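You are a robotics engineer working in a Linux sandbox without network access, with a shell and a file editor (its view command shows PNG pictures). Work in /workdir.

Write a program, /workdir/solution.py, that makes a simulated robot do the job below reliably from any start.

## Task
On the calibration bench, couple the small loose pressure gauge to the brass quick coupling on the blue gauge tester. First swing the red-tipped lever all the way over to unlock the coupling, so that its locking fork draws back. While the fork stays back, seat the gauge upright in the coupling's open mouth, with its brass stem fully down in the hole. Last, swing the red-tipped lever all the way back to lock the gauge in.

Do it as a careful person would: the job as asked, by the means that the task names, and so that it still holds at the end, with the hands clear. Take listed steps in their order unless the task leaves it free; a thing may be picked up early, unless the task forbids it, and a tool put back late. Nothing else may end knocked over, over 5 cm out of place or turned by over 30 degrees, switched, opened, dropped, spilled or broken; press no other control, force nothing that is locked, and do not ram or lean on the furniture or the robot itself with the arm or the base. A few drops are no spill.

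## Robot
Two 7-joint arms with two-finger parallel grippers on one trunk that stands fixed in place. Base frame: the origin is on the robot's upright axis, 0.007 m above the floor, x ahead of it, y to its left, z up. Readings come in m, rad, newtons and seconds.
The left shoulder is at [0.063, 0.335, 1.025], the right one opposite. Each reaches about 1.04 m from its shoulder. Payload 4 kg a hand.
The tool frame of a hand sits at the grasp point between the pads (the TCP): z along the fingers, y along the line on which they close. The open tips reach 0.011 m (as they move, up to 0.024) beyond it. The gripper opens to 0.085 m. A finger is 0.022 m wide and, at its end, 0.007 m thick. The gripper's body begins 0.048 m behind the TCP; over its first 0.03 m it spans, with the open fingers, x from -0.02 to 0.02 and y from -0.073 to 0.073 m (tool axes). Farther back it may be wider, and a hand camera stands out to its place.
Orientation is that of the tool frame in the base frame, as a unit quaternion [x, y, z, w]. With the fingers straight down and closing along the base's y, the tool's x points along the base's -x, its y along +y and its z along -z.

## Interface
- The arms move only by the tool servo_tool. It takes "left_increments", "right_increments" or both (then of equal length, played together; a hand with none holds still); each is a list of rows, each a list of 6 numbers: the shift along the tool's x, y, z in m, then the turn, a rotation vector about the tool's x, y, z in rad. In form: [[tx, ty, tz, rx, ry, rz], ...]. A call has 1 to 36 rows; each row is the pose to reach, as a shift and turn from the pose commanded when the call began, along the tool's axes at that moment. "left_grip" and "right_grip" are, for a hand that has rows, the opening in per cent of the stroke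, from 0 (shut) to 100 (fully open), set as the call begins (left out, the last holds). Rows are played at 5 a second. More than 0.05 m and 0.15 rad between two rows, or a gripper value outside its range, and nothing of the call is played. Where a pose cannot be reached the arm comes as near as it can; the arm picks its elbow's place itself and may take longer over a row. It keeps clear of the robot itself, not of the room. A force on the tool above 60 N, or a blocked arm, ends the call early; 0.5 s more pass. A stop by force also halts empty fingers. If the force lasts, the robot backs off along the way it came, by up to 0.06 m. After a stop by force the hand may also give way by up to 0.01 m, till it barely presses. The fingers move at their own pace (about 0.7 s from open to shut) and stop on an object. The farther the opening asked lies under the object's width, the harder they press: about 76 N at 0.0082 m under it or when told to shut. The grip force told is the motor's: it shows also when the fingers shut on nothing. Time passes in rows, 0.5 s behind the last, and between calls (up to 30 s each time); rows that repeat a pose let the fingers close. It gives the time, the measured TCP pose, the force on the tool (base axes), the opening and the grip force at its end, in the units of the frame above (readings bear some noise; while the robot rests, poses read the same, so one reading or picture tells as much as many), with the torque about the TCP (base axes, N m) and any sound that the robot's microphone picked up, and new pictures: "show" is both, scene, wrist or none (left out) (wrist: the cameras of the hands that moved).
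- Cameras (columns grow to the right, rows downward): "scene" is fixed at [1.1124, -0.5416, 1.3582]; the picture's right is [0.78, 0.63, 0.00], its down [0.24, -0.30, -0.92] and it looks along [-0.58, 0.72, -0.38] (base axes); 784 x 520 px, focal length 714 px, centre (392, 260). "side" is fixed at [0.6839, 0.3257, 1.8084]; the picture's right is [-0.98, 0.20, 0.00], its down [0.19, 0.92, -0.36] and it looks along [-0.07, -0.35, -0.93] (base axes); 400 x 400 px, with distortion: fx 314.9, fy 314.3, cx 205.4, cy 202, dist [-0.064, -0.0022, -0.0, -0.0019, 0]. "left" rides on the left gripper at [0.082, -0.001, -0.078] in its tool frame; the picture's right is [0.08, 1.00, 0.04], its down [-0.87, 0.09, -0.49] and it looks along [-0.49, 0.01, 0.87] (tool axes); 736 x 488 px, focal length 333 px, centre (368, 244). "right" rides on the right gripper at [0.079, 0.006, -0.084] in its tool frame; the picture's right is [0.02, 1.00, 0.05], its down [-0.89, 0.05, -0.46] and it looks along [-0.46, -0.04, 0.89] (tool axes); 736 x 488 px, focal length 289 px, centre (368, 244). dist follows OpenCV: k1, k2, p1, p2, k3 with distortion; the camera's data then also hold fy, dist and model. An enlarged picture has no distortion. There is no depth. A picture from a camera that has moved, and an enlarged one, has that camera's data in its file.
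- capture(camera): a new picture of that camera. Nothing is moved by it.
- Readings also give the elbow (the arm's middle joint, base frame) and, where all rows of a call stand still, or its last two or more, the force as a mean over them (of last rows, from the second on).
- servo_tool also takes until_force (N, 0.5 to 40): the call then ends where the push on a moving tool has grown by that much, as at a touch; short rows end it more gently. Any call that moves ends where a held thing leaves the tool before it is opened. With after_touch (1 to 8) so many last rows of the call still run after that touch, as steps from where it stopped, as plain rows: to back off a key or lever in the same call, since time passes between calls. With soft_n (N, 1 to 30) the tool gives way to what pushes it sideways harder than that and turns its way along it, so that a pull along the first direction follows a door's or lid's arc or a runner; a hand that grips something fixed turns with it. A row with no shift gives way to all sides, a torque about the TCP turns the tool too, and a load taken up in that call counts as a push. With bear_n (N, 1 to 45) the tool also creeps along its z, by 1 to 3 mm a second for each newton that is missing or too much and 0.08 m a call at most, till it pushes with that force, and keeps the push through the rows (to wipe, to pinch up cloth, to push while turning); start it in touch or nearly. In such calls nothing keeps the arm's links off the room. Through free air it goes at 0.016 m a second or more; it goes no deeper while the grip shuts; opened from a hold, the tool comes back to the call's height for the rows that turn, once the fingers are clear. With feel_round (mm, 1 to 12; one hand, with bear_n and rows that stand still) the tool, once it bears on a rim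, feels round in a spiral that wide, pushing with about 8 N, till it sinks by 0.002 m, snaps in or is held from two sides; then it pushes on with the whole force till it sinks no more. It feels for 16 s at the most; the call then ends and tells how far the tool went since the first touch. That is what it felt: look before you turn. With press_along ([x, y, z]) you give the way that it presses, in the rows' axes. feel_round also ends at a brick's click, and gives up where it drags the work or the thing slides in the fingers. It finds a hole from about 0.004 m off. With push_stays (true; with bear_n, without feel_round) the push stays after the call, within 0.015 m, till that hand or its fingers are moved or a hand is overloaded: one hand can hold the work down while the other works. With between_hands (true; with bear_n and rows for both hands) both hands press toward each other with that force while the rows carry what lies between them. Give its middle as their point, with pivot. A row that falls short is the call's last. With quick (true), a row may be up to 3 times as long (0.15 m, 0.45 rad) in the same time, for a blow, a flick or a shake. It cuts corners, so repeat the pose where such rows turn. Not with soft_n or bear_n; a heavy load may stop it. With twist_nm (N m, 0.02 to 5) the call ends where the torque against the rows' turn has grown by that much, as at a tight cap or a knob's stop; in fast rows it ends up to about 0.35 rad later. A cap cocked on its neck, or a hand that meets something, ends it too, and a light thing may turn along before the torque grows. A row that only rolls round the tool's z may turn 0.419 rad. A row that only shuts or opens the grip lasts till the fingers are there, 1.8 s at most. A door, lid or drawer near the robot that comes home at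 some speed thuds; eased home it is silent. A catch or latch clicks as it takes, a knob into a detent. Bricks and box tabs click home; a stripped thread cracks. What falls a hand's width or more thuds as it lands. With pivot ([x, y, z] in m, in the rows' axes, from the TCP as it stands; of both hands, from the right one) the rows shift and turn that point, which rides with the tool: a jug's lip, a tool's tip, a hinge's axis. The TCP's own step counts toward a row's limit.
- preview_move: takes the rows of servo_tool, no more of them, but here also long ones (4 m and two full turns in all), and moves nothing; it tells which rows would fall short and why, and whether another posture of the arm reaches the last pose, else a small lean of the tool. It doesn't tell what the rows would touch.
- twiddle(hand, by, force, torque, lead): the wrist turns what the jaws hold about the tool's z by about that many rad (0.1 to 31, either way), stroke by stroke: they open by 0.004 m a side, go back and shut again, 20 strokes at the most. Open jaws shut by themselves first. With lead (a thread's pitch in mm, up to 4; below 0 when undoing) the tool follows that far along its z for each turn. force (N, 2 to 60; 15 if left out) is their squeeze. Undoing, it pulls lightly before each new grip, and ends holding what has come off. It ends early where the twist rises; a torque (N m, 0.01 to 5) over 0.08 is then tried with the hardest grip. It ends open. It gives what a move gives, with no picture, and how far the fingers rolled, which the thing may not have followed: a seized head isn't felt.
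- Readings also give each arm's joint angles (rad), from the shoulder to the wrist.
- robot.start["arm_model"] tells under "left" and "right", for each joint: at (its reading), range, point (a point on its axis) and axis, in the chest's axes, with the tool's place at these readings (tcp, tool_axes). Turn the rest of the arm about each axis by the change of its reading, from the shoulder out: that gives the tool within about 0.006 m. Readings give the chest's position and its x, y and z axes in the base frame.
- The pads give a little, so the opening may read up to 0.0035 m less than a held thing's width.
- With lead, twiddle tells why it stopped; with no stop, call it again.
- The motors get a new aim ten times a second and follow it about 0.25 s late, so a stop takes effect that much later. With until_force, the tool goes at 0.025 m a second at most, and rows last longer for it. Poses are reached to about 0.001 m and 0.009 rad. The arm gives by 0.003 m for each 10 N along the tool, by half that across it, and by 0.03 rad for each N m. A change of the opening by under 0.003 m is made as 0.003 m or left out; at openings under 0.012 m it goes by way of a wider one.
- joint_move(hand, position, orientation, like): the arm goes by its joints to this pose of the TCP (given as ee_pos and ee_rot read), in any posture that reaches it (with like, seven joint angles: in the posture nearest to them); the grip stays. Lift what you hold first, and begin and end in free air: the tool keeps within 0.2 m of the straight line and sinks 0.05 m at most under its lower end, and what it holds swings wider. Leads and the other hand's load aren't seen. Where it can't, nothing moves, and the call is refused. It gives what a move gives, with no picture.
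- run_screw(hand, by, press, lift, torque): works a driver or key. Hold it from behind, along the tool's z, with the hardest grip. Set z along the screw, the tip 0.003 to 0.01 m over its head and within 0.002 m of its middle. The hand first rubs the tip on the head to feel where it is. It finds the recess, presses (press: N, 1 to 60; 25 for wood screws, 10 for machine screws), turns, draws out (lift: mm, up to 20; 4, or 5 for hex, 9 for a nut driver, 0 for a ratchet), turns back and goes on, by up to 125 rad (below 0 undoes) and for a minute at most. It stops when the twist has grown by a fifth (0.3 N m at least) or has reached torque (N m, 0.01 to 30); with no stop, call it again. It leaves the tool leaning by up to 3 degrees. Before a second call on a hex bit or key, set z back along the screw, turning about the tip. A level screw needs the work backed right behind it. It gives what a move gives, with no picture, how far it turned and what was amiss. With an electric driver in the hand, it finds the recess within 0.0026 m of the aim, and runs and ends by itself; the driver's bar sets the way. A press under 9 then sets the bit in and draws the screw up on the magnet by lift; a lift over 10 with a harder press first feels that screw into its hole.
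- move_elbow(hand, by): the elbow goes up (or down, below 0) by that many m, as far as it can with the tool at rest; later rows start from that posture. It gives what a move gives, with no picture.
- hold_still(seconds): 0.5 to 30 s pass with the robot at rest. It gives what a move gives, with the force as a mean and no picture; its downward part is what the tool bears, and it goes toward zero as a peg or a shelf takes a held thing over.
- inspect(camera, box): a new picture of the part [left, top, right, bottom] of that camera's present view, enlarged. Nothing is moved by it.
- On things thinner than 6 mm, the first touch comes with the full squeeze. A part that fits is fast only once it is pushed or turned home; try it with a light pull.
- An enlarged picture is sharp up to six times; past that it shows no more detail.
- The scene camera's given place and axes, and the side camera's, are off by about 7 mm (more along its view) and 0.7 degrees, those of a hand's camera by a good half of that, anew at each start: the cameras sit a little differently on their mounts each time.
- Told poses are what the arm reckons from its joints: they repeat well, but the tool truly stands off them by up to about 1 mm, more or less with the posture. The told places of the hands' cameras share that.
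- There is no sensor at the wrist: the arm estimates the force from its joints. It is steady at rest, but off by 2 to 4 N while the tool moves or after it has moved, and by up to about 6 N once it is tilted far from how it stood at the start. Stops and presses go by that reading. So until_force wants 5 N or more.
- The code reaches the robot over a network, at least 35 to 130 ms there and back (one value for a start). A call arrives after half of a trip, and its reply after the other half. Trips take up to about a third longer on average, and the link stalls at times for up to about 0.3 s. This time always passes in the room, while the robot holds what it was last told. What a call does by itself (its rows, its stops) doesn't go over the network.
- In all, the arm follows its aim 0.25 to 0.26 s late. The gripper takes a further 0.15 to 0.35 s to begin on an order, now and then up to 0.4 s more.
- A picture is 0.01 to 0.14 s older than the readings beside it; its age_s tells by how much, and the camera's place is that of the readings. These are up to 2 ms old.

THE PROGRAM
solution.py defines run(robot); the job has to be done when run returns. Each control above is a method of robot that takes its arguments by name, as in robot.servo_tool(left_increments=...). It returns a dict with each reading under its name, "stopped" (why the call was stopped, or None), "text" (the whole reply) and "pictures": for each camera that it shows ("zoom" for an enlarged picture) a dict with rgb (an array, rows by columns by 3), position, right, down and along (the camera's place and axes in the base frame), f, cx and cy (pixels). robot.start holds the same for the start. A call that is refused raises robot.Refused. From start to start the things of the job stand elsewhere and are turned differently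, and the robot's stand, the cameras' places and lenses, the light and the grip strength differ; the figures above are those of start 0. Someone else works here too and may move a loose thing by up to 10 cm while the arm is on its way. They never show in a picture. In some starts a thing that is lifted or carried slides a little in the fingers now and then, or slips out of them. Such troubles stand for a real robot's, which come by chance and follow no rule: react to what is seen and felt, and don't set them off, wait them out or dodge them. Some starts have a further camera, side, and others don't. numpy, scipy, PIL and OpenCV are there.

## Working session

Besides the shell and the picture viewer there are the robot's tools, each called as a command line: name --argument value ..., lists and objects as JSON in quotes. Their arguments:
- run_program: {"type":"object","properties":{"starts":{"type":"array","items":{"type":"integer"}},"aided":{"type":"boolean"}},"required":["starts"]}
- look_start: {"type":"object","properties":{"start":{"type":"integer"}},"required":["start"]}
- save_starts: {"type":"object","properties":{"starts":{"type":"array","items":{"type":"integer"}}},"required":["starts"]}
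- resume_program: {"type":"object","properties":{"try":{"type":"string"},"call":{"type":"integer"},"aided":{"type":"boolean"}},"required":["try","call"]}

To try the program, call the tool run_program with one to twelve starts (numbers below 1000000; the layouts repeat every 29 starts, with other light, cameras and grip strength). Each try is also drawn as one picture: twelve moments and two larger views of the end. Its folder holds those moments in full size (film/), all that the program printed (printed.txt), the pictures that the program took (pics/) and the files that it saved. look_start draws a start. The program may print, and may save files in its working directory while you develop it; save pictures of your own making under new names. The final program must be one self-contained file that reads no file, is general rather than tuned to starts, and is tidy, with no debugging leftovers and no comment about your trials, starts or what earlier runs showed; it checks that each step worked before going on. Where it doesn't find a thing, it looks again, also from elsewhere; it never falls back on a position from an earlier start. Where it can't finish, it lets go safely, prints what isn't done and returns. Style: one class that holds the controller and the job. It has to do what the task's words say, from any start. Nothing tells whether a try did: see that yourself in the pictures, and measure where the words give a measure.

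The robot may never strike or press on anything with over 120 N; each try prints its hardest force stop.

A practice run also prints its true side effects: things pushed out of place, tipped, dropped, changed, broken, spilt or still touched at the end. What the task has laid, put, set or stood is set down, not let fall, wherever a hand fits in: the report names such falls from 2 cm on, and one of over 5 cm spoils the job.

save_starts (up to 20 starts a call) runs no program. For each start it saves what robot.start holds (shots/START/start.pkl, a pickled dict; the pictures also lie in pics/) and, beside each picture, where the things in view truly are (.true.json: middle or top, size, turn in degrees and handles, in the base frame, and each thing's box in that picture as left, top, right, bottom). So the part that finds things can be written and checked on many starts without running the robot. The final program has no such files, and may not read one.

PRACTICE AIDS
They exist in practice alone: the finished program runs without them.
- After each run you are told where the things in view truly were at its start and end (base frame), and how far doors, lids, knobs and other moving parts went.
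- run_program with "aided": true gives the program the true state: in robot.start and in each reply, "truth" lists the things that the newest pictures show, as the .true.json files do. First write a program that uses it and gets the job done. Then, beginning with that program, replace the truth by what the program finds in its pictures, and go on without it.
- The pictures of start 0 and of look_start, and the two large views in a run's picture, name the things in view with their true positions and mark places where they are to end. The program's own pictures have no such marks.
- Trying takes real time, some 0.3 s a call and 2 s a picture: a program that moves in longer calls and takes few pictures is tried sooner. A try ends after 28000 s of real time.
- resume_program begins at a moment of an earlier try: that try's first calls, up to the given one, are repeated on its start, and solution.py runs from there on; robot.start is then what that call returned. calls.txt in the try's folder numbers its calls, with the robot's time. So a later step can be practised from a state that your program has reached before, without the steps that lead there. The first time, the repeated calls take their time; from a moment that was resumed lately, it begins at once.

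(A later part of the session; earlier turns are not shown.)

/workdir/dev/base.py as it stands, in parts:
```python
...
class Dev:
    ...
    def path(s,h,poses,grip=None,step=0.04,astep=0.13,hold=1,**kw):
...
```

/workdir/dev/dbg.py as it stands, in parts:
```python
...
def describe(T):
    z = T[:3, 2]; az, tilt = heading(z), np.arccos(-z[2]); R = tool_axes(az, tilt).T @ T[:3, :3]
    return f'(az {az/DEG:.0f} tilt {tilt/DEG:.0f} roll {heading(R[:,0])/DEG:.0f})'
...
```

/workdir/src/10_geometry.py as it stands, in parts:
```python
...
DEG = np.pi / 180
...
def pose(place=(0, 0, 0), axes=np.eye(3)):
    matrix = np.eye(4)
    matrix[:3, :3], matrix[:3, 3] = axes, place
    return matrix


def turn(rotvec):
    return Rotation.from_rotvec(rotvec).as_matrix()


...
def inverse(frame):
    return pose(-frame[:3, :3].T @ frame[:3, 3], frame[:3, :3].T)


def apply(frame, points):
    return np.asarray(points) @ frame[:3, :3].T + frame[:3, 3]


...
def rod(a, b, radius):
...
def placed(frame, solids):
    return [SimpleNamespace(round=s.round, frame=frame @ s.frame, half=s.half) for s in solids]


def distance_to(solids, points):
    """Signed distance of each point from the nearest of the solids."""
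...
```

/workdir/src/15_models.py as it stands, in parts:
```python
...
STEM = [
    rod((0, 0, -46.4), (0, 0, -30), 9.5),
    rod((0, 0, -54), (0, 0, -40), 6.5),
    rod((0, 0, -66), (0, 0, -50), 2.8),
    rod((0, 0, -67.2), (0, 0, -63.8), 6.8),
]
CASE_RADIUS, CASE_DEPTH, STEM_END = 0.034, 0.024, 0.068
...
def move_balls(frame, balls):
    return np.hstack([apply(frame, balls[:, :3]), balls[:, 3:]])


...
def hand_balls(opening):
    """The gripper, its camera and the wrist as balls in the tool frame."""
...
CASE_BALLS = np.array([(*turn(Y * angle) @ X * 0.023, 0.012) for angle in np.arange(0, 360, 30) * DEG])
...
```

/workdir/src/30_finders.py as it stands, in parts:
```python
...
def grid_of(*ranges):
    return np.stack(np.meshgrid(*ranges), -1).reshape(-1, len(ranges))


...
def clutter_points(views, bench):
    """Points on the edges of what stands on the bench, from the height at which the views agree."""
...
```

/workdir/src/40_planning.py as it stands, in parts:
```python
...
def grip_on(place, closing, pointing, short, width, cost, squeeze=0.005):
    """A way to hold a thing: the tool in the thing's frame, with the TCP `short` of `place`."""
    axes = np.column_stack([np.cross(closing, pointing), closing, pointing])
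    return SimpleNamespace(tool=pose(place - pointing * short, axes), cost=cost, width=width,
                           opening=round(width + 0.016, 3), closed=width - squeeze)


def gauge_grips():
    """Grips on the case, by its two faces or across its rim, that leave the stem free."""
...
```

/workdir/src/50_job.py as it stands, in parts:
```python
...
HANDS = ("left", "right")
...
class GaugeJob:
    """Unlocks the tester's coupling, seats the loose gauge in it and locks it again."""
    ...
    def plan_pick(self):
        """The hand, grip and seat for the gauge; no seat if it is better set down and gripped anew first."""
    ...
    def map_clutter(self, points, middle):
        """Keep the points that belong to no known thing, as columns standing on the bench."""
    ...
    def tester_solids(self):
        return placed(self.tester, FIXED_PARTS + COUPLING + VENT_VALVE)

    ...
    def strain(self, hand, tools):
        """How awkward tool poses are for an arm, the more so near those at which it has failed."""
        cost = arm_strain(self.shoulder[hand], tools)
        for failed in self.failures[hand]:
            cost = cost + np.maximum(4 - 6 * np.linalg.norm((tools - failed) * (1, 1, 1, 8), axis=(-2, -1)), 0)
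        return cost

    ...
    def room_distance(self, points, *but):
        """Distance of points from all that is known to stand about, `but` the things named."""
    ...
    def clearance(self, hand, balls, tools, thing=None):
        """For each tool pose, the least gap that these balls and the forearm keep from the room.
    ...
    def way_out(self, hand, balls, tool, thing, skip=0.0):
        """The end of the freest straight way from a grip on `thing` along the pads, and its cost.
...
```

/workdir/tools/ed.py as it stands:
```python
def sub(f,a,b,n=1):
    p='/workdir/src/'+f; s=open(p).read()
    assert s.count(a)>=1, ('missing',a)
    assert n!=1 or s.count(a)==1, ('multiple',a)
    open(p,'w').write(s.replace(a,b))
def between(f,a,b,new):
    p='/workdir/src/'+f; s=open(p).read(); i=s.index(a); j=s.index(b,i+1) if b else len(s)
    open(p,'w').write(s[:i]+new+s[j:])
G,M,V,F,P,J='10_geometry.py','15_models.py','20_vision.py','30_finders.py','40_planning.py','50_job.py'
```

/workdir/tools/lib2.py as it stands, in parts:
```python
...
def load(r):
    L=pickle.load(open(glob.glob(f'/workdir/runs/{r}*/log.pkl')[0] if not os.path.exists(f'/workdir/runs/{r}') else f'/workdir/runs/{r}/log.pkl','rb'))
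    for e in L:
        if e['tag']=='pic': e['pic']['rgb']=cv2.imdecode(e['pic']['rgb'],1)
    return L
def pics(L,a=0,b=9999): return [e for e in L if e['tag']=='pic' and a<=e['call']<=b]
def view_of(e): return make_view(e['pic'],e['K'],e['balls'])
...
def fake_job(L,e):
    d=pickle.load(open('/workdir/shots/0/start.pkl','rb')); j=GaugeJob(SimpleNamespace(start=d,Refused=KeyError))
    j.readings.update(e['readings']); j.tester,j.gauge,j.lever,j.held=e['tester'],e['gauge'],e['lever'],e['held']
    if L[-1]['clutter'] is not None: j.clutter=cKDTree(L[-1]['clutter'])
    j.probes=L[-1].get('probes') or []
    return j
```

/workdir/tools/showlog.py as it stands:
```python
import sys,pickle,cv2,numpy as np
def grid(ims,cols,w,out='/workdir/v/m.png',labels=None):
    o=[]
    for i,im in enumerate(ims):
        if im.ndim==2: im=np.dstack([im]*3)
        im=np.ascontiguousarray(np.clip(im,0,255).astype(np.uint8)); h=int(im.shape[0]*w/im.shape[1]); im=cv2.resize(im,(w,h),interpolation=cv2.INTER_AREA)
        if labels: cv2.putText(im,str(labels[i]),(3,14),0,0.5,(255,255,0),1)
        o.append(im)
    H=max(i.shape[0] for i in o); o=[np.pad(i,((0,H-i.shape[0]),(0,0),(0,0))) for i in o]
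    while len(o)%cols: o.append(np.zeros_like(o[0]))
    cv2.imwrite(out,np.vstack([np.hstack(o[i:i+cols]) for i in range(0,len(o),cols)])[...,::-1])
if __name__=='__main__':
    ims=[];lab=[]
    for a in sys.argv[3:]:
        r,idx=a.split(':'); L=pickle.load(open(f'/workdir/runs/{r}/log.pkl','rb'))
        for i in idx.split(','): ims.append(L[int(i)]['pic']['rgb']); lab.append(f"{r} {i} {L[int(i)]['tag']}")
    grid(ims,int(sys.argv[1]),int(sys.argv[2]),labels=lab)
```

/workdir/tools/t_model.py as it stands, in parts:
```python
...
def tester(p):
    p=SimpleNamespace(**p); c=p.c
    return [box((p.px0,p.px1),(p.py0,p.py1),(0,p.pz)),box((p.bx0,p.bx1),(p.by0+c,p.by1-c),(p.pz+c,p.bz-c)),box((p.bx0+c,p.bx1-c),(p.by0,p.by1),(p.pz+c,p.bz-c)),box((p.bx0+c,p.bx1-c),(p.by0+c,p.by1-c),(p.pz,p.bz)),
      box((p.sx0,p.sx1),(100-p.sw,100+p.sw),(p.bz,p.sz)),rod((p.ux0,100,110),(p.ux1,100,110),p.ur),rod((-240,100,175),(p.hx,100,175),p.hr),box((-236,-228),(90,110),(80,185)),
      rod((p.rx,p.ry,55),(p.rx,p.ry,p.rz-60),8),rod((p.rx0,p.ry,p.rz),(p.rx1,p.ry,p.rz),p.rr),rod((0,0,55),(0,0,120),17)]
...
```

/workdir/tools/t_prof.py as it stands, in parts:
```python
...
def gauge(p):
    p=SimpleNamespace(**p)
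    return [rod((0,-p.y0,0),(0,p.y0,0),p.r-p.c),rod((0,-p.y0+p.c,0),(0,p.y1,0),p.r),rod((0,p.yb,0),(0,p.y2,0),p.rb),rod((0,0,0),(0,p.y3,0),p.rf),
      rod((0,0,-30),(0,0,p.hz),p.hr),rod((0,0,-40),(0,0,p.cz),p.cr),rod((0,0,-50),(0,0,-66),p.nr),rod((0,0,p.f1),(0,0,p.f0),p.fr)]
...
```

View /tmp/a.png

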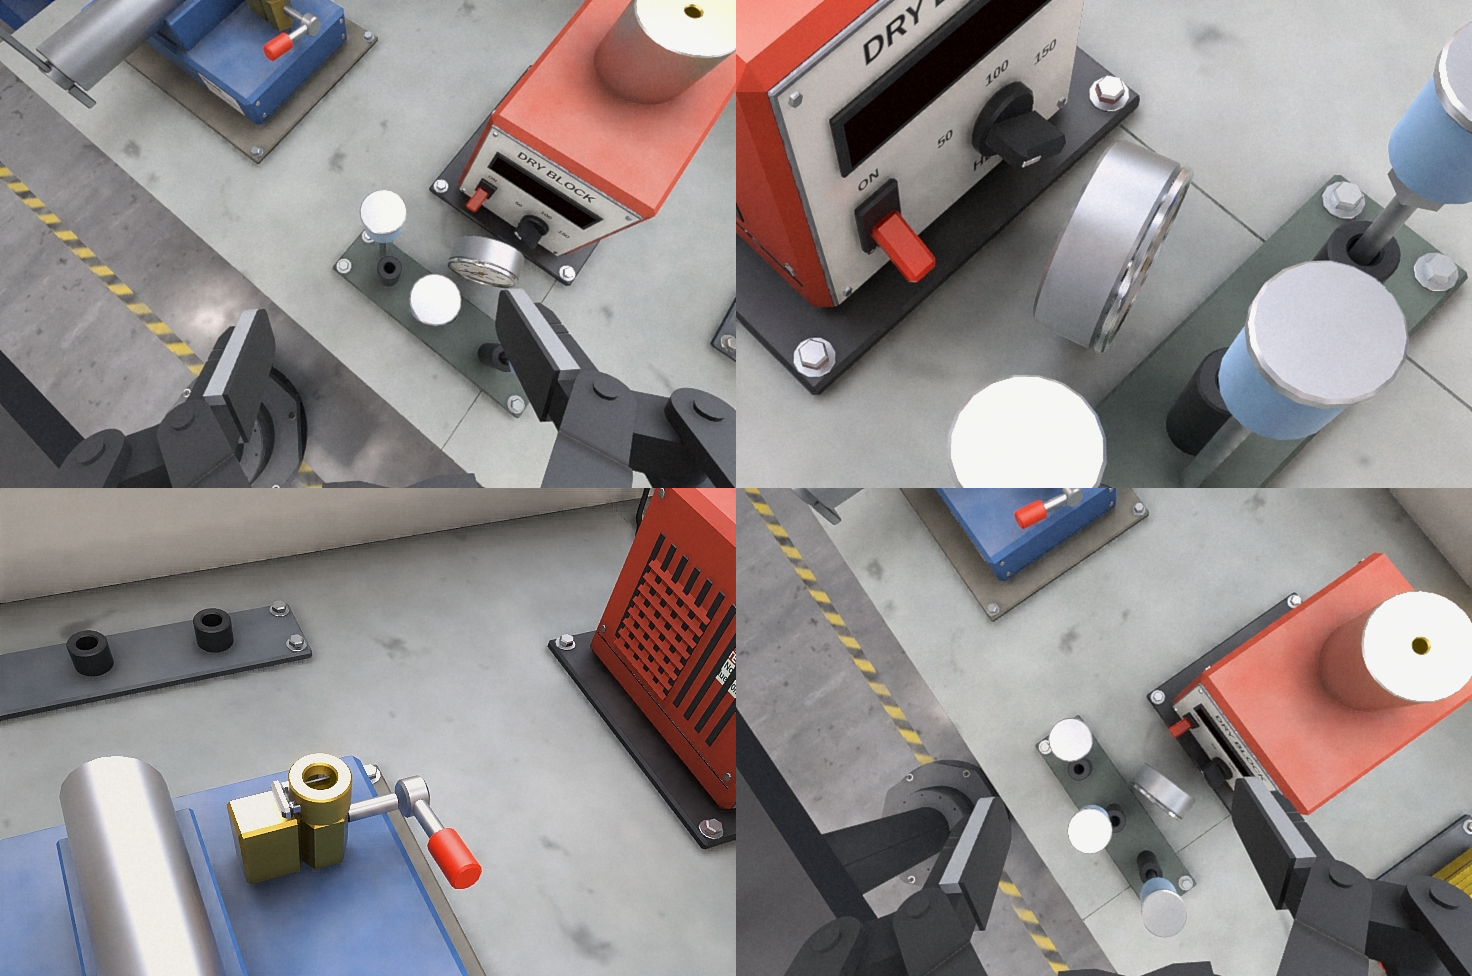

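```bash
cd /workdir; grep -E "probe|fine" runs/034_start220/notes.txt | cut -c1-100 | head -12; ls -d runs/*start17 runs/*start46; grep -h "pick" runs/*start17/notes.txt runs/*start46/notes.txt; cat > /tmp/b.py <<'EOF'
exec(open('/workdir/tools/lib2.py').read())
L=load('034_start220')
e=pics(L,44,44)[0]; j=fake_job(L,e); j.lever=0
allp=j.probes
V=[view_of(p) for p in pics(L,13,28)]
j.clutter=None; j.probes=allp[:6]
pts=clutter_points(V,j.tester[2,3]); j.map_clutter(pts,j.gauge[:3,3])
pickle.dump((pts,),open('/tmp/pts.pkl','wb'))
res=[]
for hand in HANDS:
    tools=j.gauge@[g.tool for g in j.gauge_grips]; st=j.strain(hand,tools)
    for g,T,s in zip(j.gauge_grips,tools,st):
        if T[2,2]>0: continue
        b=hand_balls(g.opening); c=j.clearance(hand,b,[T],'gauge')[0]
        if c>-0.006:
            B=move_balls(T,b); dp=distance_to(j.probes,B[:,:3])-B[:,3]; dc=j.clutter.query(B[:,:3])[0]-B[:,3]
            res.append((c,hand,g.width,round(g.cost,1),round(s,1),describe(T),'probe',round(dp.min()*1000,1),(b[dp.argmin()]*1000).round(),'clut',round(dc.min()*1000,1),(b[dc.argmin()]*1000).round(),j.way_out(hand,b,T,'gauge')[1]))
res.sort(key=lambda r:-r[0])
for r in [r for r in res if r[4]<1e9][:14]: print(round(r[0]*1000,1),*r[1:])
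print()
for r in [r for r in res if r[4]>1e9][:6]: print(round(r[0]*1000,1),*r[1:])
print(apply(inverse(j.gauge),[p.frame[:3,3] for p in j.probes[::2]])*1000)
EOF
python3 /tmp/b.py
```

```text
40/28 probe 0.478 [619.0 -314.6 842.2]
40/28 probe 0.0971 [678.8 47.7 842.2]
40/28 probe 0.668 [610.8 -224.0 842.2]
40/28 probe 0.0944 [776.7 35.5 842.2]
40/28 probe 0.0849 [722.5 35.4 842.2]
40/28 probe 0.0744 [812.4 48.2 842.2]
40/28 probe 0.667 [644.4 -152.4 842.2]
59/36 fine 0.598 at [-105.6 -380.9 67.1] tilt 8.4 yaw 104.7 stem 0
170/104 probe 0.0794 [725.4 41.1 841.9]
170/104 probe 0.152 [755.3 40.0 841.9]
170/104 probe 0.096 [667.6 44.6 841.9]
170/104 probe 0.141 [787.0 38.0 841.9]
runs/007_start17
runs/013_start17
runs/027_start46
155/70 pick right 0.068 1.3 cost 11.2 (az 15 tilt 10 roll 0) seat False
236/106 pick left 0.024 0 cost 0.0476 (az -40 tilt 40 roll -0) seat (az -12 tilt 40 roll -0)
180/93 pick right 0.024 1.2 cost 19.0 (az 0 tilt 0 roll 75) seat False
268/140 pick right 0.024 1.2 cost 17.4 (az 90 tilt 10 roll 0) seat False
347/187 pick left 0.024 0 cost 0.744 (az 20 tilt 40 roll -0) seat (az -13 tilt 40 roll -0)
0.2 right 0.024 1.2 3.4 (az 0 tilt nan roll nan) probe 0.2 [ -9.  58. -67.   9.] clut 7.2 [  9. -55. -59.   9.] inf
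0.2 right 0.024 1.2 3.9 (az 0 tilt nan roll nan) probe 0.2 [  9. -58. -67.   9.] clut 7.2 [ -9.  55. -59.   9.] inf
-0.4 right 0.024 0.0 3.1 (az 0 tilt nan roll nan) probe -0.4 [ -9.  61. -75.   9.] clut 3.5 [  9. -61. -75.   9.] inf
-1.0 right 0.024 1.2 3.9 (az 105 tilt 10 roll 180) probe -1.0 [  9.  61. -75.   9.] clut 2.1 [  9. -58. -67.   9.] inf
-1.0 right 0.024 1.2 4.1 (az 105 tilt 10 roll -0) probe -1.0 [ -9. -61. -75.   9.] clut 2.1 [ -9.  58. -67.   9.] inf
-1.7 right 0.024 0.0 3.6 (az 105 tilt 10 roll 180) probe 0.4 [  9.  61. -75.   9.] clut -1.7 [  9. -61. -75.   9.] inf
-1.7 right 0.024 0.0 3.9 (az 105 tilt 10 roll -0) probe 0.4 [ -9. -61. -75.   9.] clut -1.7 [ -9.  61. -75.   9.] inf
-4.4 right 0.068 1.5 0.4 (az 15 tilt 10 roll -0) probe -4.4 [-42.  -7. -96.  17.] clut 14.1 [  82.    0. -100.   27.] inf
-4.7 right 0.068 1.5 1.7 (az 0 tilt nan roll nan) probe 2.9 [ -9. -67. -82.   9.] clut -4.7 [  82.    0. -100.   27.] inf
-5.9 right 0.068 1.1 0.4 (az 15 tilt 10 roll -0) probe -5.9 [-42.  -7. -96.  17.] clut 9.2 [  82.    0. -100.   27.] inf

3.3 left 0.068 1.5 inf (az -165 tilt 10 roll -0) probe 5.9 [  9.  66. -39.   9.] clut 3.3 [-42.  -7. -96.  17.] 12.646163929374842
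3.3 right 0.068 1.5 inf (az -165 tilt 10 roll -0) probe 5.9 [  9.  66. -39.   9.] clut 3.3 [-42.  -7. -96.  17.] 12.646163929374842
1.0 left 0.068 1.1 inf (az -165 tilt 10 roll -0) probe 4.9 [  82.    0. -100.   27.] clut 1.0 [-42.  -7. -96.  17.] inf
1.0 right 0.068 1.1 inf (az -165 tilt 10 roll -0) probe 4.9 [  82.    0. -100.   27.] clut 1.0 [-42.  -7. -96.  17.] inf
0.6 left 0.068 1.5 inf (az 0 tilt nan roll nan) probe 0.6 [  82.    0. -100.   27.] clut 21.5 [-42.  -7. -96.  17.] inf
0.6 right 0.068 1.5 inf (az 0 tilt nan roll nan) probe 0.6 [  82.    0. -100.   27.] clut 21.5 [-42.  -7. -96.  17.] inf
[[-48.6337  81.6973  10.3572]
 [ 41.0419  66.6618  10.3572]
 [101.8297  15.9466  10.3572]]<string>:15: RuntimeWarning: invalid value encountered in arccos
```

```bash
cd /workdir; cat tools/mc.py; nproc; cat > /tmp/c.py <<'EOF'
import glob,re,pickle,numpy as np
E=[]
for f in sorted(glob.glob('/workdir/runs/03[013]*/log.pkl'))+sorted(glob.glob('/workdir/runs/028*/log.pkl')):
    pass
for f in sorted(glob.glob('/workdir/runs/03[0-4]*/notes.txt')):
    d=f[:-9]
    import json
    tr=[]
    for t in glob.glob(d+'**/*.true.json',recursive=True): print(t); break
    break
EOF
python3 /tmp/c.py; ls runs/034_start220 runs/034_start220/film | head -40
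```

```text
import sys; sys.path.insert(0,'tools')
from lib2 import *
import lib2
from multiprocessing import Pool
lib2.note=lambda *a:None
def wide(sw=180,sl=45,stem=False):
    grips = []
    for side, swing in grid_of((1, -1), np.arange(-sw, min(sw+1,180), 10) * DEG):
        grips += [grip_on(0 * X, Y * side, turn(Y * swing) @ -Z, short, CASE_DEPTH, cost)
                  for short, cost in ((0.005, 0.0), (0.018, 0.8))]
        for slant in np.arange(-sl, sl+1, 15) * DEG:
            spin, cost = turn(Y * slant), 1.0 + 2 * slant ** 2
            grips += [grip_on(0 * X, spin @ X * side, spin @ turn(X * swing) @ -Z, short, 2 * CASE_RADIUS,
                              cost + 40 * short) for short in (0.002, 0.007 + 0.008 * np.sin(swing) ** 2)]
    grips=[grip for grip in grips if distance_to(STEM, apply(grip.tool, hand_balls(grip.opening)[:, :3])).min() > 0.01]
    if stem:
        for side, swing,up in grid_of((1, -1), np.arange(-180, 180, 10) * DEG,(1,-1)):
          for slant in np.arange(-sl, sl+1, 15) * DEG:
            spin=turn(Y*slant); p=spin @ turn(X * swing) @ -Z
            if -0.6<p[1]*up<0.01: grips.append(grip_on(Y*up*0.007, spin @ X * side, p, 0.005, 2 * CASE_RADIUS, 3))
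    return grips
def stems():
    G=[grip_on(-Z*0.05, X*side, turn(X*swing)@Z, short, 0.019, 4) for side,swing,short in grid_of((1,-1),np.arange(-130,131,10)*DEG,(0.008,0.012,0.016,0.02))]
    return [g for g in G if (distance_to(CASE, apply(g.tool, hand_balls(0.019)[:, :3]))-hand_balls(0.019)[:,3]).min()>0.001]
H=wide(180,60,True)
SETS={'high':H,'stem':H+stems()}
def one(r):
    L=load(r); e=[p for p in pics(L) if p['gauge'] is not None][0]; j=fake_job(L,e); j.lever=0; j.held=None
    rng=np.random.default_rng(1); out=[]; g0=e['gauge']
    cands=[[p for p in L if p['tag']=='fine'][-1]['frame']] if r.startswith('024') else []
    while len(cands)<8 and not r.startswith('024'):
        p=g0[:3,3]+level(rng.uniform(0,7))*rng.uniform(0.03,0.16); p[2]=j.tester[2,3]+0.012
        g=pose(p,turn(Z*rng.uniform(0,7))@turn(X*np.pi/2)); j.gauge=None
        b=move_balls(shifted(g,Z*0.003),GAUGE_BALLS)
        if (j.room_distance(b[:,:3])-b[:,3]).min()>0.001 and apply(inverse(j.tester),p)[0]>-0.27: cands.append(g)
    for g in cands:
        row=[]
        for k,G in SETS.items():
            j.gauge_grips=G; j.gauge=g; t=time.time()
            try: pl=j.plan_pick(); row.append(1+(pl[2] is None))
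            except RuntimeError: row.append(0)
        out.append(row+[time.time()-t])
        if row[-1]==0:
            T=g@[x.tool for x in G]; print(r,(apply(inverse(j.tester),g[:3,3])*1000).round(),g[:2,3].round(2),'far',[round(float(np.linalg.norm((g[:3,3]-j.shoulder[h])[:2])),2) for h in HANDS])
    return r,out
if __name__=='__main__':
    print({k:len(v) for k,v in SETS.items()})
    R=[os.path.basename(r) for r in sorted(glob.glob('runs/02[012]_*'))]+['024_start28','024_start30','024_start32']
    A=[]
    for r,o in Pool(os.cpu_count()).imap(one,R):
        if r.startswith('024'): print(r,o)
        else: A+=o
    A=np.array(A); print('none',(A[:,:-1]==0).mean(0),'regrip',(A[:,:-1]==2).mean(0),'time',A[:,-1].mean(),A[:,-1].max())
2
runs/034_start220:
calls.txt
film
film.png
log.pkl
notes.txt
pics
printed.txt
solution.py

runs/034_start220/film:
00_0s.png
01_22s.png
02_50s.png
03_69s.png
04_88s.png
05_107s.png
06_119s.png
07_150s.png
08_180s.png
09_213s.png
10_253s.png
11_287s.png
```

```bash
cd /workdir; grep -n "PROBE_WITH_MARGIN =" src/15_models.py; grep -n "0.018, 1.2" src/40_planning.py; cat > /tmp/b.py <<'EOF'
import sys; sys.path.insert(0,'/workdir/tools')
from lib2 import *
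S=[]
for r in sorted(glob.glob('/workdir/runs/03[04]_*')+glob.glob('/workdir/runs/031_start21*')):
    r=os.path.basename(r); L=load(r); P=[p for p in pics(L) if p['gauge'] is not None]; e=P[3]; j=fake_job(L,e)
    g=j.gauge; j.gauge=None
    b=move_balls(g,CASE_BALLS)
    d=(j.room_distance(b[:,:3]+Z*0.0)-b[:,3]).min()
    c=j.clutter.data; dd=np.linalg.norm(c[:,:2]-g[:2,3],axis=1).min()
    print(r,(apply(inverse(j.tester),g[:3,3])*1000).round()[:2],round(d*1000),round(dd*1000))
    S.append(dict(r=r,readings=e['readings'],tester=j.tester,gauge=g,clutter=c,probes=j.probes))
pickle.dump(S,open('/tmp/scenes.pkl','wb'))
EOF
python3 /tmp/b.py
```

```text
61:PROBE_WITH_MARGIN = [rod((0, 0, 0), (0, 0, 155), 15), rod((0, 0, 100), (0, 0, 155), 24)]
17:                  for short, cost in ((0.005, 0.0), (0.018, 1.2))]
030_start200 [ -39. -150.] 32 82
030_start201 [   1. -237.] 30 72
030_start202 [  13. -187.] 30 112
030_start203 [-216.  -51.] 32 46
030_start204 [ -10. -109.] 29 47
030_start205 [-178.   -6.] 32 116
030_start206 [-182.  -64.] 37 165
030_start207 [ -85. -203.] 28 46
030_start208 [ -17. -205.] 33 82
030_start209 [-176. -161.] 30 152
031_start210 [-252. -242.] 30 48
031_start211 [-158. -175.] 13 28
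031_start212 [-220.  -30.] 30 77
031_start213 [-187. -118.] 32 133
031_start214 [-203. -188.] 33 64
031_start215 [ -79. -284.] 29 52
034_start216 [  43. -228.] 36 72
034_start217 [-202. -227.] 27 26
034_start218 [-222.   33.] 32 59
034_start219 [  64. -136.] 33 93
034_start220 [-106. -381.] 32 59
034_start221 [  33. -102.] 13 28
034_start222 [-238. -310.] 31 58
034_start223 [-193.  -37.] 33 123
034_start224 [ 103. -226.] 29 79
034_start225 [-139. -165.] 31 86
034_start226 [-252. -328.] -2 15
034_start227 [ 124. -150.] 6 18
```

```bash
cd /workdir; cat > tools/mc2.py <<'EOF'
import os; os.environ['OMP_NUM_THREADS']=os.environ['OPENBLAS_NUM_THREADS']='1'
import sys; sys.path.insert(0,'/workdir/tools')
from lib2 import *
import lib2
from multiprocessing import Pool
OUT=[]
lib2.note=lambda *a:OUT.append(a)
G0=gauge_grips()
def ok(G): return [g for g in G if distance_to(STEM, apply(g.tool, hand_balls(g.opening)[:, :3])).min() > 0.01]
tip=ok([grip_on(0*X,Y*s,turn(Y*w)@-Z,0.03,CASE_DEPTH,5) for s,w in grid_of((1,-1),np.arange(-180,180,10)*DEG)])
off=ok([grip_on(turn(Y*w)@X*a,Y*s,turn(Y*w)@-Z,0.018,CASE_DEPTH,4) for s,w,a in grid_of((1,-1),np.arange(-180,180,10)*DEG,(-0.016,0.016))])
SETS=[('now',G0,24),('r21',G0,21),('tip',G0+tip,21),('tip+off',G0+tip+off,21)]
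d=pickle.load(open('/workdir/shots/0/start.pkl','rb'))
def one(s):
    j=GaugeJob(SimpleNamespace(start=d,Refused=KeyError)); j.readings.update(s['readings']); j.tester=s['tester']; j.lever=0
    c=s['clutter']; c=c[np.linalg.norm(c[:,:2]-s['gauge'][:2,3],axis=1)>0.04]; j.clutter=cKDTree(c); flat=cKDTree(c[:,:2])
    pr=np.array([p.frame[:3,3] for p in s['probes'][::2]])[:3].reshape(-1,3); pr[:,2]=j.tester[2,3]
    rng=np.random.default_rng(int(s['r'][-3:])); C=[s['gauge']]
    while len(C)<9:
        p=apply(j.tester,(rng.uniform(-.26,.13),rng.uniform(-.40,.04),0.068))
        if distance_to(j.tester_solids(),p-Z*np.array([[0.066],[0],[-.03]])).min()<0.02: continue
        near=min(flat.query(p[:2])[0],np.linalg.norm(pr[:,:2]-p[:2],axis=1).min(initial=9)-0.018)
        if 0.043<near<0.09: C.append(pose(p,turn(Z*rng.uniform(0,7))))
    out=[]
    for g in C:
        row=[]
        for name,G,r in SETS:
            j.probes=[x for q in pr for x in placed(pose(q),[rod((0,0,0),(0,0,131+r),15),rod((0,0,100),(0,0,131+r),r)])]
            j.gauge_grips=G; j.gauge=g
            if row and row[-1]<4: row.append(row[-1]); continue
            try: j.plan_pick(); row.append(float(OUT[-1][5]))
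            except RuntimeError: row.append(99)
        out.append(row)
        if row[-1]==99 or (g is C[0] and row[0]>8): print(s['r'],g is C[0],(apply(inverse(j.tester),g[:3,3])*1000).round()[:2],g[:2,3].round(2),np.round(row,1),flush=True)
    return out
if __name__=='__main__':
    A=np.vstack(Pool(2).map(one,pickle.load(open('/tmp/scenes.pkl','rb')),1))
    print([len(s[1]) for s in SETS],len(A),'none',(A==99).mean(0),'>12',(A>12).mean(0))
EOF
timeout 560 python3 -W ignore tools/mc2.py
```

```text
030_start201 False [ -79. -387.] [ 0.85 -0.26] [99 99 99 99]
030_start201 False [ 113. -379.] [ 1.04 -0.23] [99 99 99 99]
030_start200 False [121. -38.] [0.95 0.09] [99 99 99 99]
030_start204 False [  98. -346.] [ 0.96 -0.1 ] [99 99 99 99]
030_start204 False [  68. -395.] [ 0.94 -0.15] [99 99 99 99]
030_start207 False [ 108. -249.] [ 1.04 -0.16] [99 99 99 99]
030_start208 False [ 109. -281.] [ 1.03 -0.18] [99 99 99 99]
030_start208 False [ 101. -275.] [ 1.02 -0.17] [99 99 99 99]
030_start208 False [  85. -279.] [ 1.   -0.17] [99 99 99 99]
031_start210 False [ 123. -390.] [ 0.98 -0.32] [99 99 99 99]
030_start208 False [ 112. -299.] [ 1.03 -0.2 ] [99 99 99 99]
031_start213 False [  66. -320.] [ 0.89 -0.29] [99 99 99 99]
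031_start213 False [  30. -387.] [ 0.85 -0.36] [99 99 99 99]
031_start212 False [-109. -365.] [ 0.77 -0.28] [99 99 99 99]
031_start214 False [  16. -345.] [ 0.84 -0.23] [99 99 99 99]
034_start216 False [ 125. -283.] [ 1.03 -0.23] [99 99 99 99]
034_start220 True [-106. -381.] [ 0.69 -0.25] [99.  19.3 19.3 19.3]
034_start222 False [  89. -365.] [ 0.91 -0.31] [99 99 99 99]
[1536, 1536, 1608, 1752] 252 none [0.0833 0.0754 0.0714 0.0675] >12 [0.0952 0.0913 0.0913 0.0913]
```

```bash
cd /workdir && ls . src tools dev && sed -n 50,70p src/15_models.py && sed -n 1,60p src/40_planning.py
```

```text
.:
build.py
dev
pics
runs
shots
solution.py
src
start0
tools
v

dev:
base.py
dbg.py
drop.py
e1.py
e2.py
e3.py
e4.py
e5.py
e6.py
e7.py
e8.py
moved.py
resume.py
twist.py

src:
10_geometry.py
15_models.py
20_vision.py
30_finders.py
40_planning.py
50_job.py

tools:
b.sh
ed.py
held.py
kin.py
lib.py
lib2.py
lint.py
mc.py
mc2.py
mont.py
n.sh
replan.py
show.py
showlog.py
summ.py
t1.py
t2.py
t_ba.py
t_col.py
t_find.py
t_finger.py
t_hand.py
t_model.py
t_prof.py
    rod((0, 0, -46.4), (0, 0, -30), 9.5),
    rod((0, 0, -54), (0, 0, -40), 6.5),
    rod((0, 0, -66), (0, 0, -50), 2.8),
    rod((0, 0, -67.2), (0, 0, -63.8), 6.8),
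]
CASE_RADIUS, CASE_DEPTH, STEM_END = 0.034, 0.024, 0.068
# The ways in which the gauge rests without rolling: on its stem, on its back, on its dial.
RESTS = np.array([pose(Z * STEM_END), *(pose(Z * CASE_DEPTH / 2, turn(X * side * np.pi / 2)) for side in (1, -1))])

# Probe frame: origin on the bench, under the pale blue head of a standing temperature probe.
PROBE_HEAD = [rod((0, 0, 115), (0, 0, 143), 18), rod((0, 0, 143), (0, 0, 148), 18.5)]
PROBE_WITH_MARGIN = [rod((0, 0, 0), (0, 0, 155), 15), rod((0, 0, 100), (0, 0, 155), 24)]

# Tool frame.
HAND_WITH_MARGIN = [
    rod((0, 0, -380), (0, 0, -50), 80),
    box((-45, 45), (-85, 85), (-100, 45)),
    box((0, 125), (-70, 70), (-190, -60)),
]
WRIST, UPPER_ARM, FOREARM, FOREARM_RADIUS, WIDE_OPEN = 0.3095, 0.4208, 0.3143, 0.055, 0.0853



# ---------------------------------------------------------------- choosing grips and postures

def grip_on(place, closing, pointing, short, width, cost, squeeze=0.005):
    """A way to hold a thing: the tool in the thing's frame, with the TCP `short` of `place`."""
    axes = np.column_stack([np.cross(closing, pointing), closing, pointing])
    return SimpleNamespace(tool=pose(place - pointing * short, axes), cost=cost, width=width,
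                           opening=round(width + 0.016, 3), closed=width - squeeze)


def gauge_grips():
    """Grips on the case, by its two faces or across its rim, that leave the stem free."""
    grips = []
    for side, swing in grid_of((1, -1), np.arange(-180, 180, 10) * DEG):
        grips += [grip_on(0 * X, Y * side, turn(Y * swing) @ -Z, short, CASE_DEPTH, cost)
                  for short, cost in ((0.005, 0.0), (0.018, 1.2))]
        pointing = turn(X * swing) @ -Z
        near_edge = -Y * np.sign(pointing[1]) * 0.007
        depths = [(0 * X, 0.002, 1.1), (0 * X, 0.007 + 0.008 * pointing[1] ** 2, 1.5), (near_edge, 0.005, 3.0)]
        for slant in np.arange(-60, 61, 15) * DEG:
            spin = turn(Y * slant)
            grips += [grip_on(place, spin @ X * side, spin @ pointing, short, 2 * CASE_RADIUS, cost + 2 * slant ** 2)
                      for place, short, cost in depths]
    return [grip for grip in grips
            if distance_to(STEM, apply(grip.tool, hand_balls(grip.opening)[:, :3])).min() > 0.01]


def bench_costs(grip):
    """For each way in which the gauge rests, the cost of how near this grip comes to the bench."""
    balls = move_balls(grip.tool, hand_balls(grip.opening))
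    return tightness(np.array([(apply(rest, balls[:, :3])[:, 2] - balls[:, 3]).min() for rest in RESTS]))


def lever_grips():
    """Grips on the lever's red tip."""
    return [grip_on(Z * TIP_RADIUS, turn(Z * spin) @ -Y, turn(Z * spin) @ turn(Y * swing) @ -Z, short,
                    TIP_WIDTH, 0.5 * spin ** 2 + 60 * short, squeeze=TIP_WIDTH)
            for spin, swing, short in grid_of(np.arange(-90, 91, 15) * DEG, np.arange(-100, 101, 10) * DEG,
                                              (0.006, 0.013))]


def raised_elbow(wrist):
    """The elbow's highest place for a place of the wrist, both counted from the shoulder."""
    reach, out = np.linalg.norm(wrist, axis=-1, keepdims=True), unit(wrist)
    part = (UPPER_ARM ** 2 - FOREARM ** 2 + reach ** 2) / (2 * reach)
    return out * part + unit(Z - out * out[..., 2:]) * np.sqrt(np.maximum(UPPER_ARM ** 2 - part ** 2, 0))


def arm_strain(shoulder, tools):
    """How awkward tool poses are for an arm with its elbow up; infinite where out of reach."""
    pointing = tools[..., :3, 2]
    wrist = tools[..., :3, 3] - pointing * WRIST - shoulder
    reach, forearm = np.linalg.norm(wrist, axis=-1), unit(wrist - raised_elbow(wrist))
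    straight = (forearm * pointing).sum(-1, keepdims=True)
    top = np.cross(forearm, unit(np.cross(Z, wrist)))
    top = top - (forearm + pointing) * (top * pointing).sum(-1, keepdims=True) / np.maximum(1 + straight, 1e-6)
    bend = np.arccos(np.clip(straight[..., 0], -1, 1))
    roll = np.arccos(np.clip((top * tools[..., :3, 0]).sum(-1), -1, 1))
    spread = np.hypot(wrist[..., 0], wrist[..., 1])
```

```bash
cd /workdir && cat > /tmp/e.py <<'EOF'
from ed import *
sub(M, "[rod((0, 0, 0), (0, 0, 155), 15), rod((0, 0, 100), (0, 0, 155), 24)]", "[rod((0, 0, 0), (0, 0, 152), 15), rod((0, 0, 100), (0, 0, 152), 21)]")
EOF
cd tools && python3 - < /tmp/e.py; cd .. && python3 build.py final && python3 tools/lint.py; wc -l solution.py; cat build.py
```

```text
1545 lines
undefined trouble
1545 solution.py
import glob,sys
src=''.join(open(f).read() for f in sorted(glob.glob('/workdir/src/*.py')))
if 'final' in sys.argv:
    src=''.join(l for l in src.splitlines(True) if '#DBG' not in l)
else:
    src+=open('/workdir/dev/dbg.py').read()
    for f in sys.argv[1:]: src+=open(f).read()
open('/workdir/solution.py','w').write(src); compile(src,'solution.py','exec'); print(len(src.splitlines()),'lines')
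```

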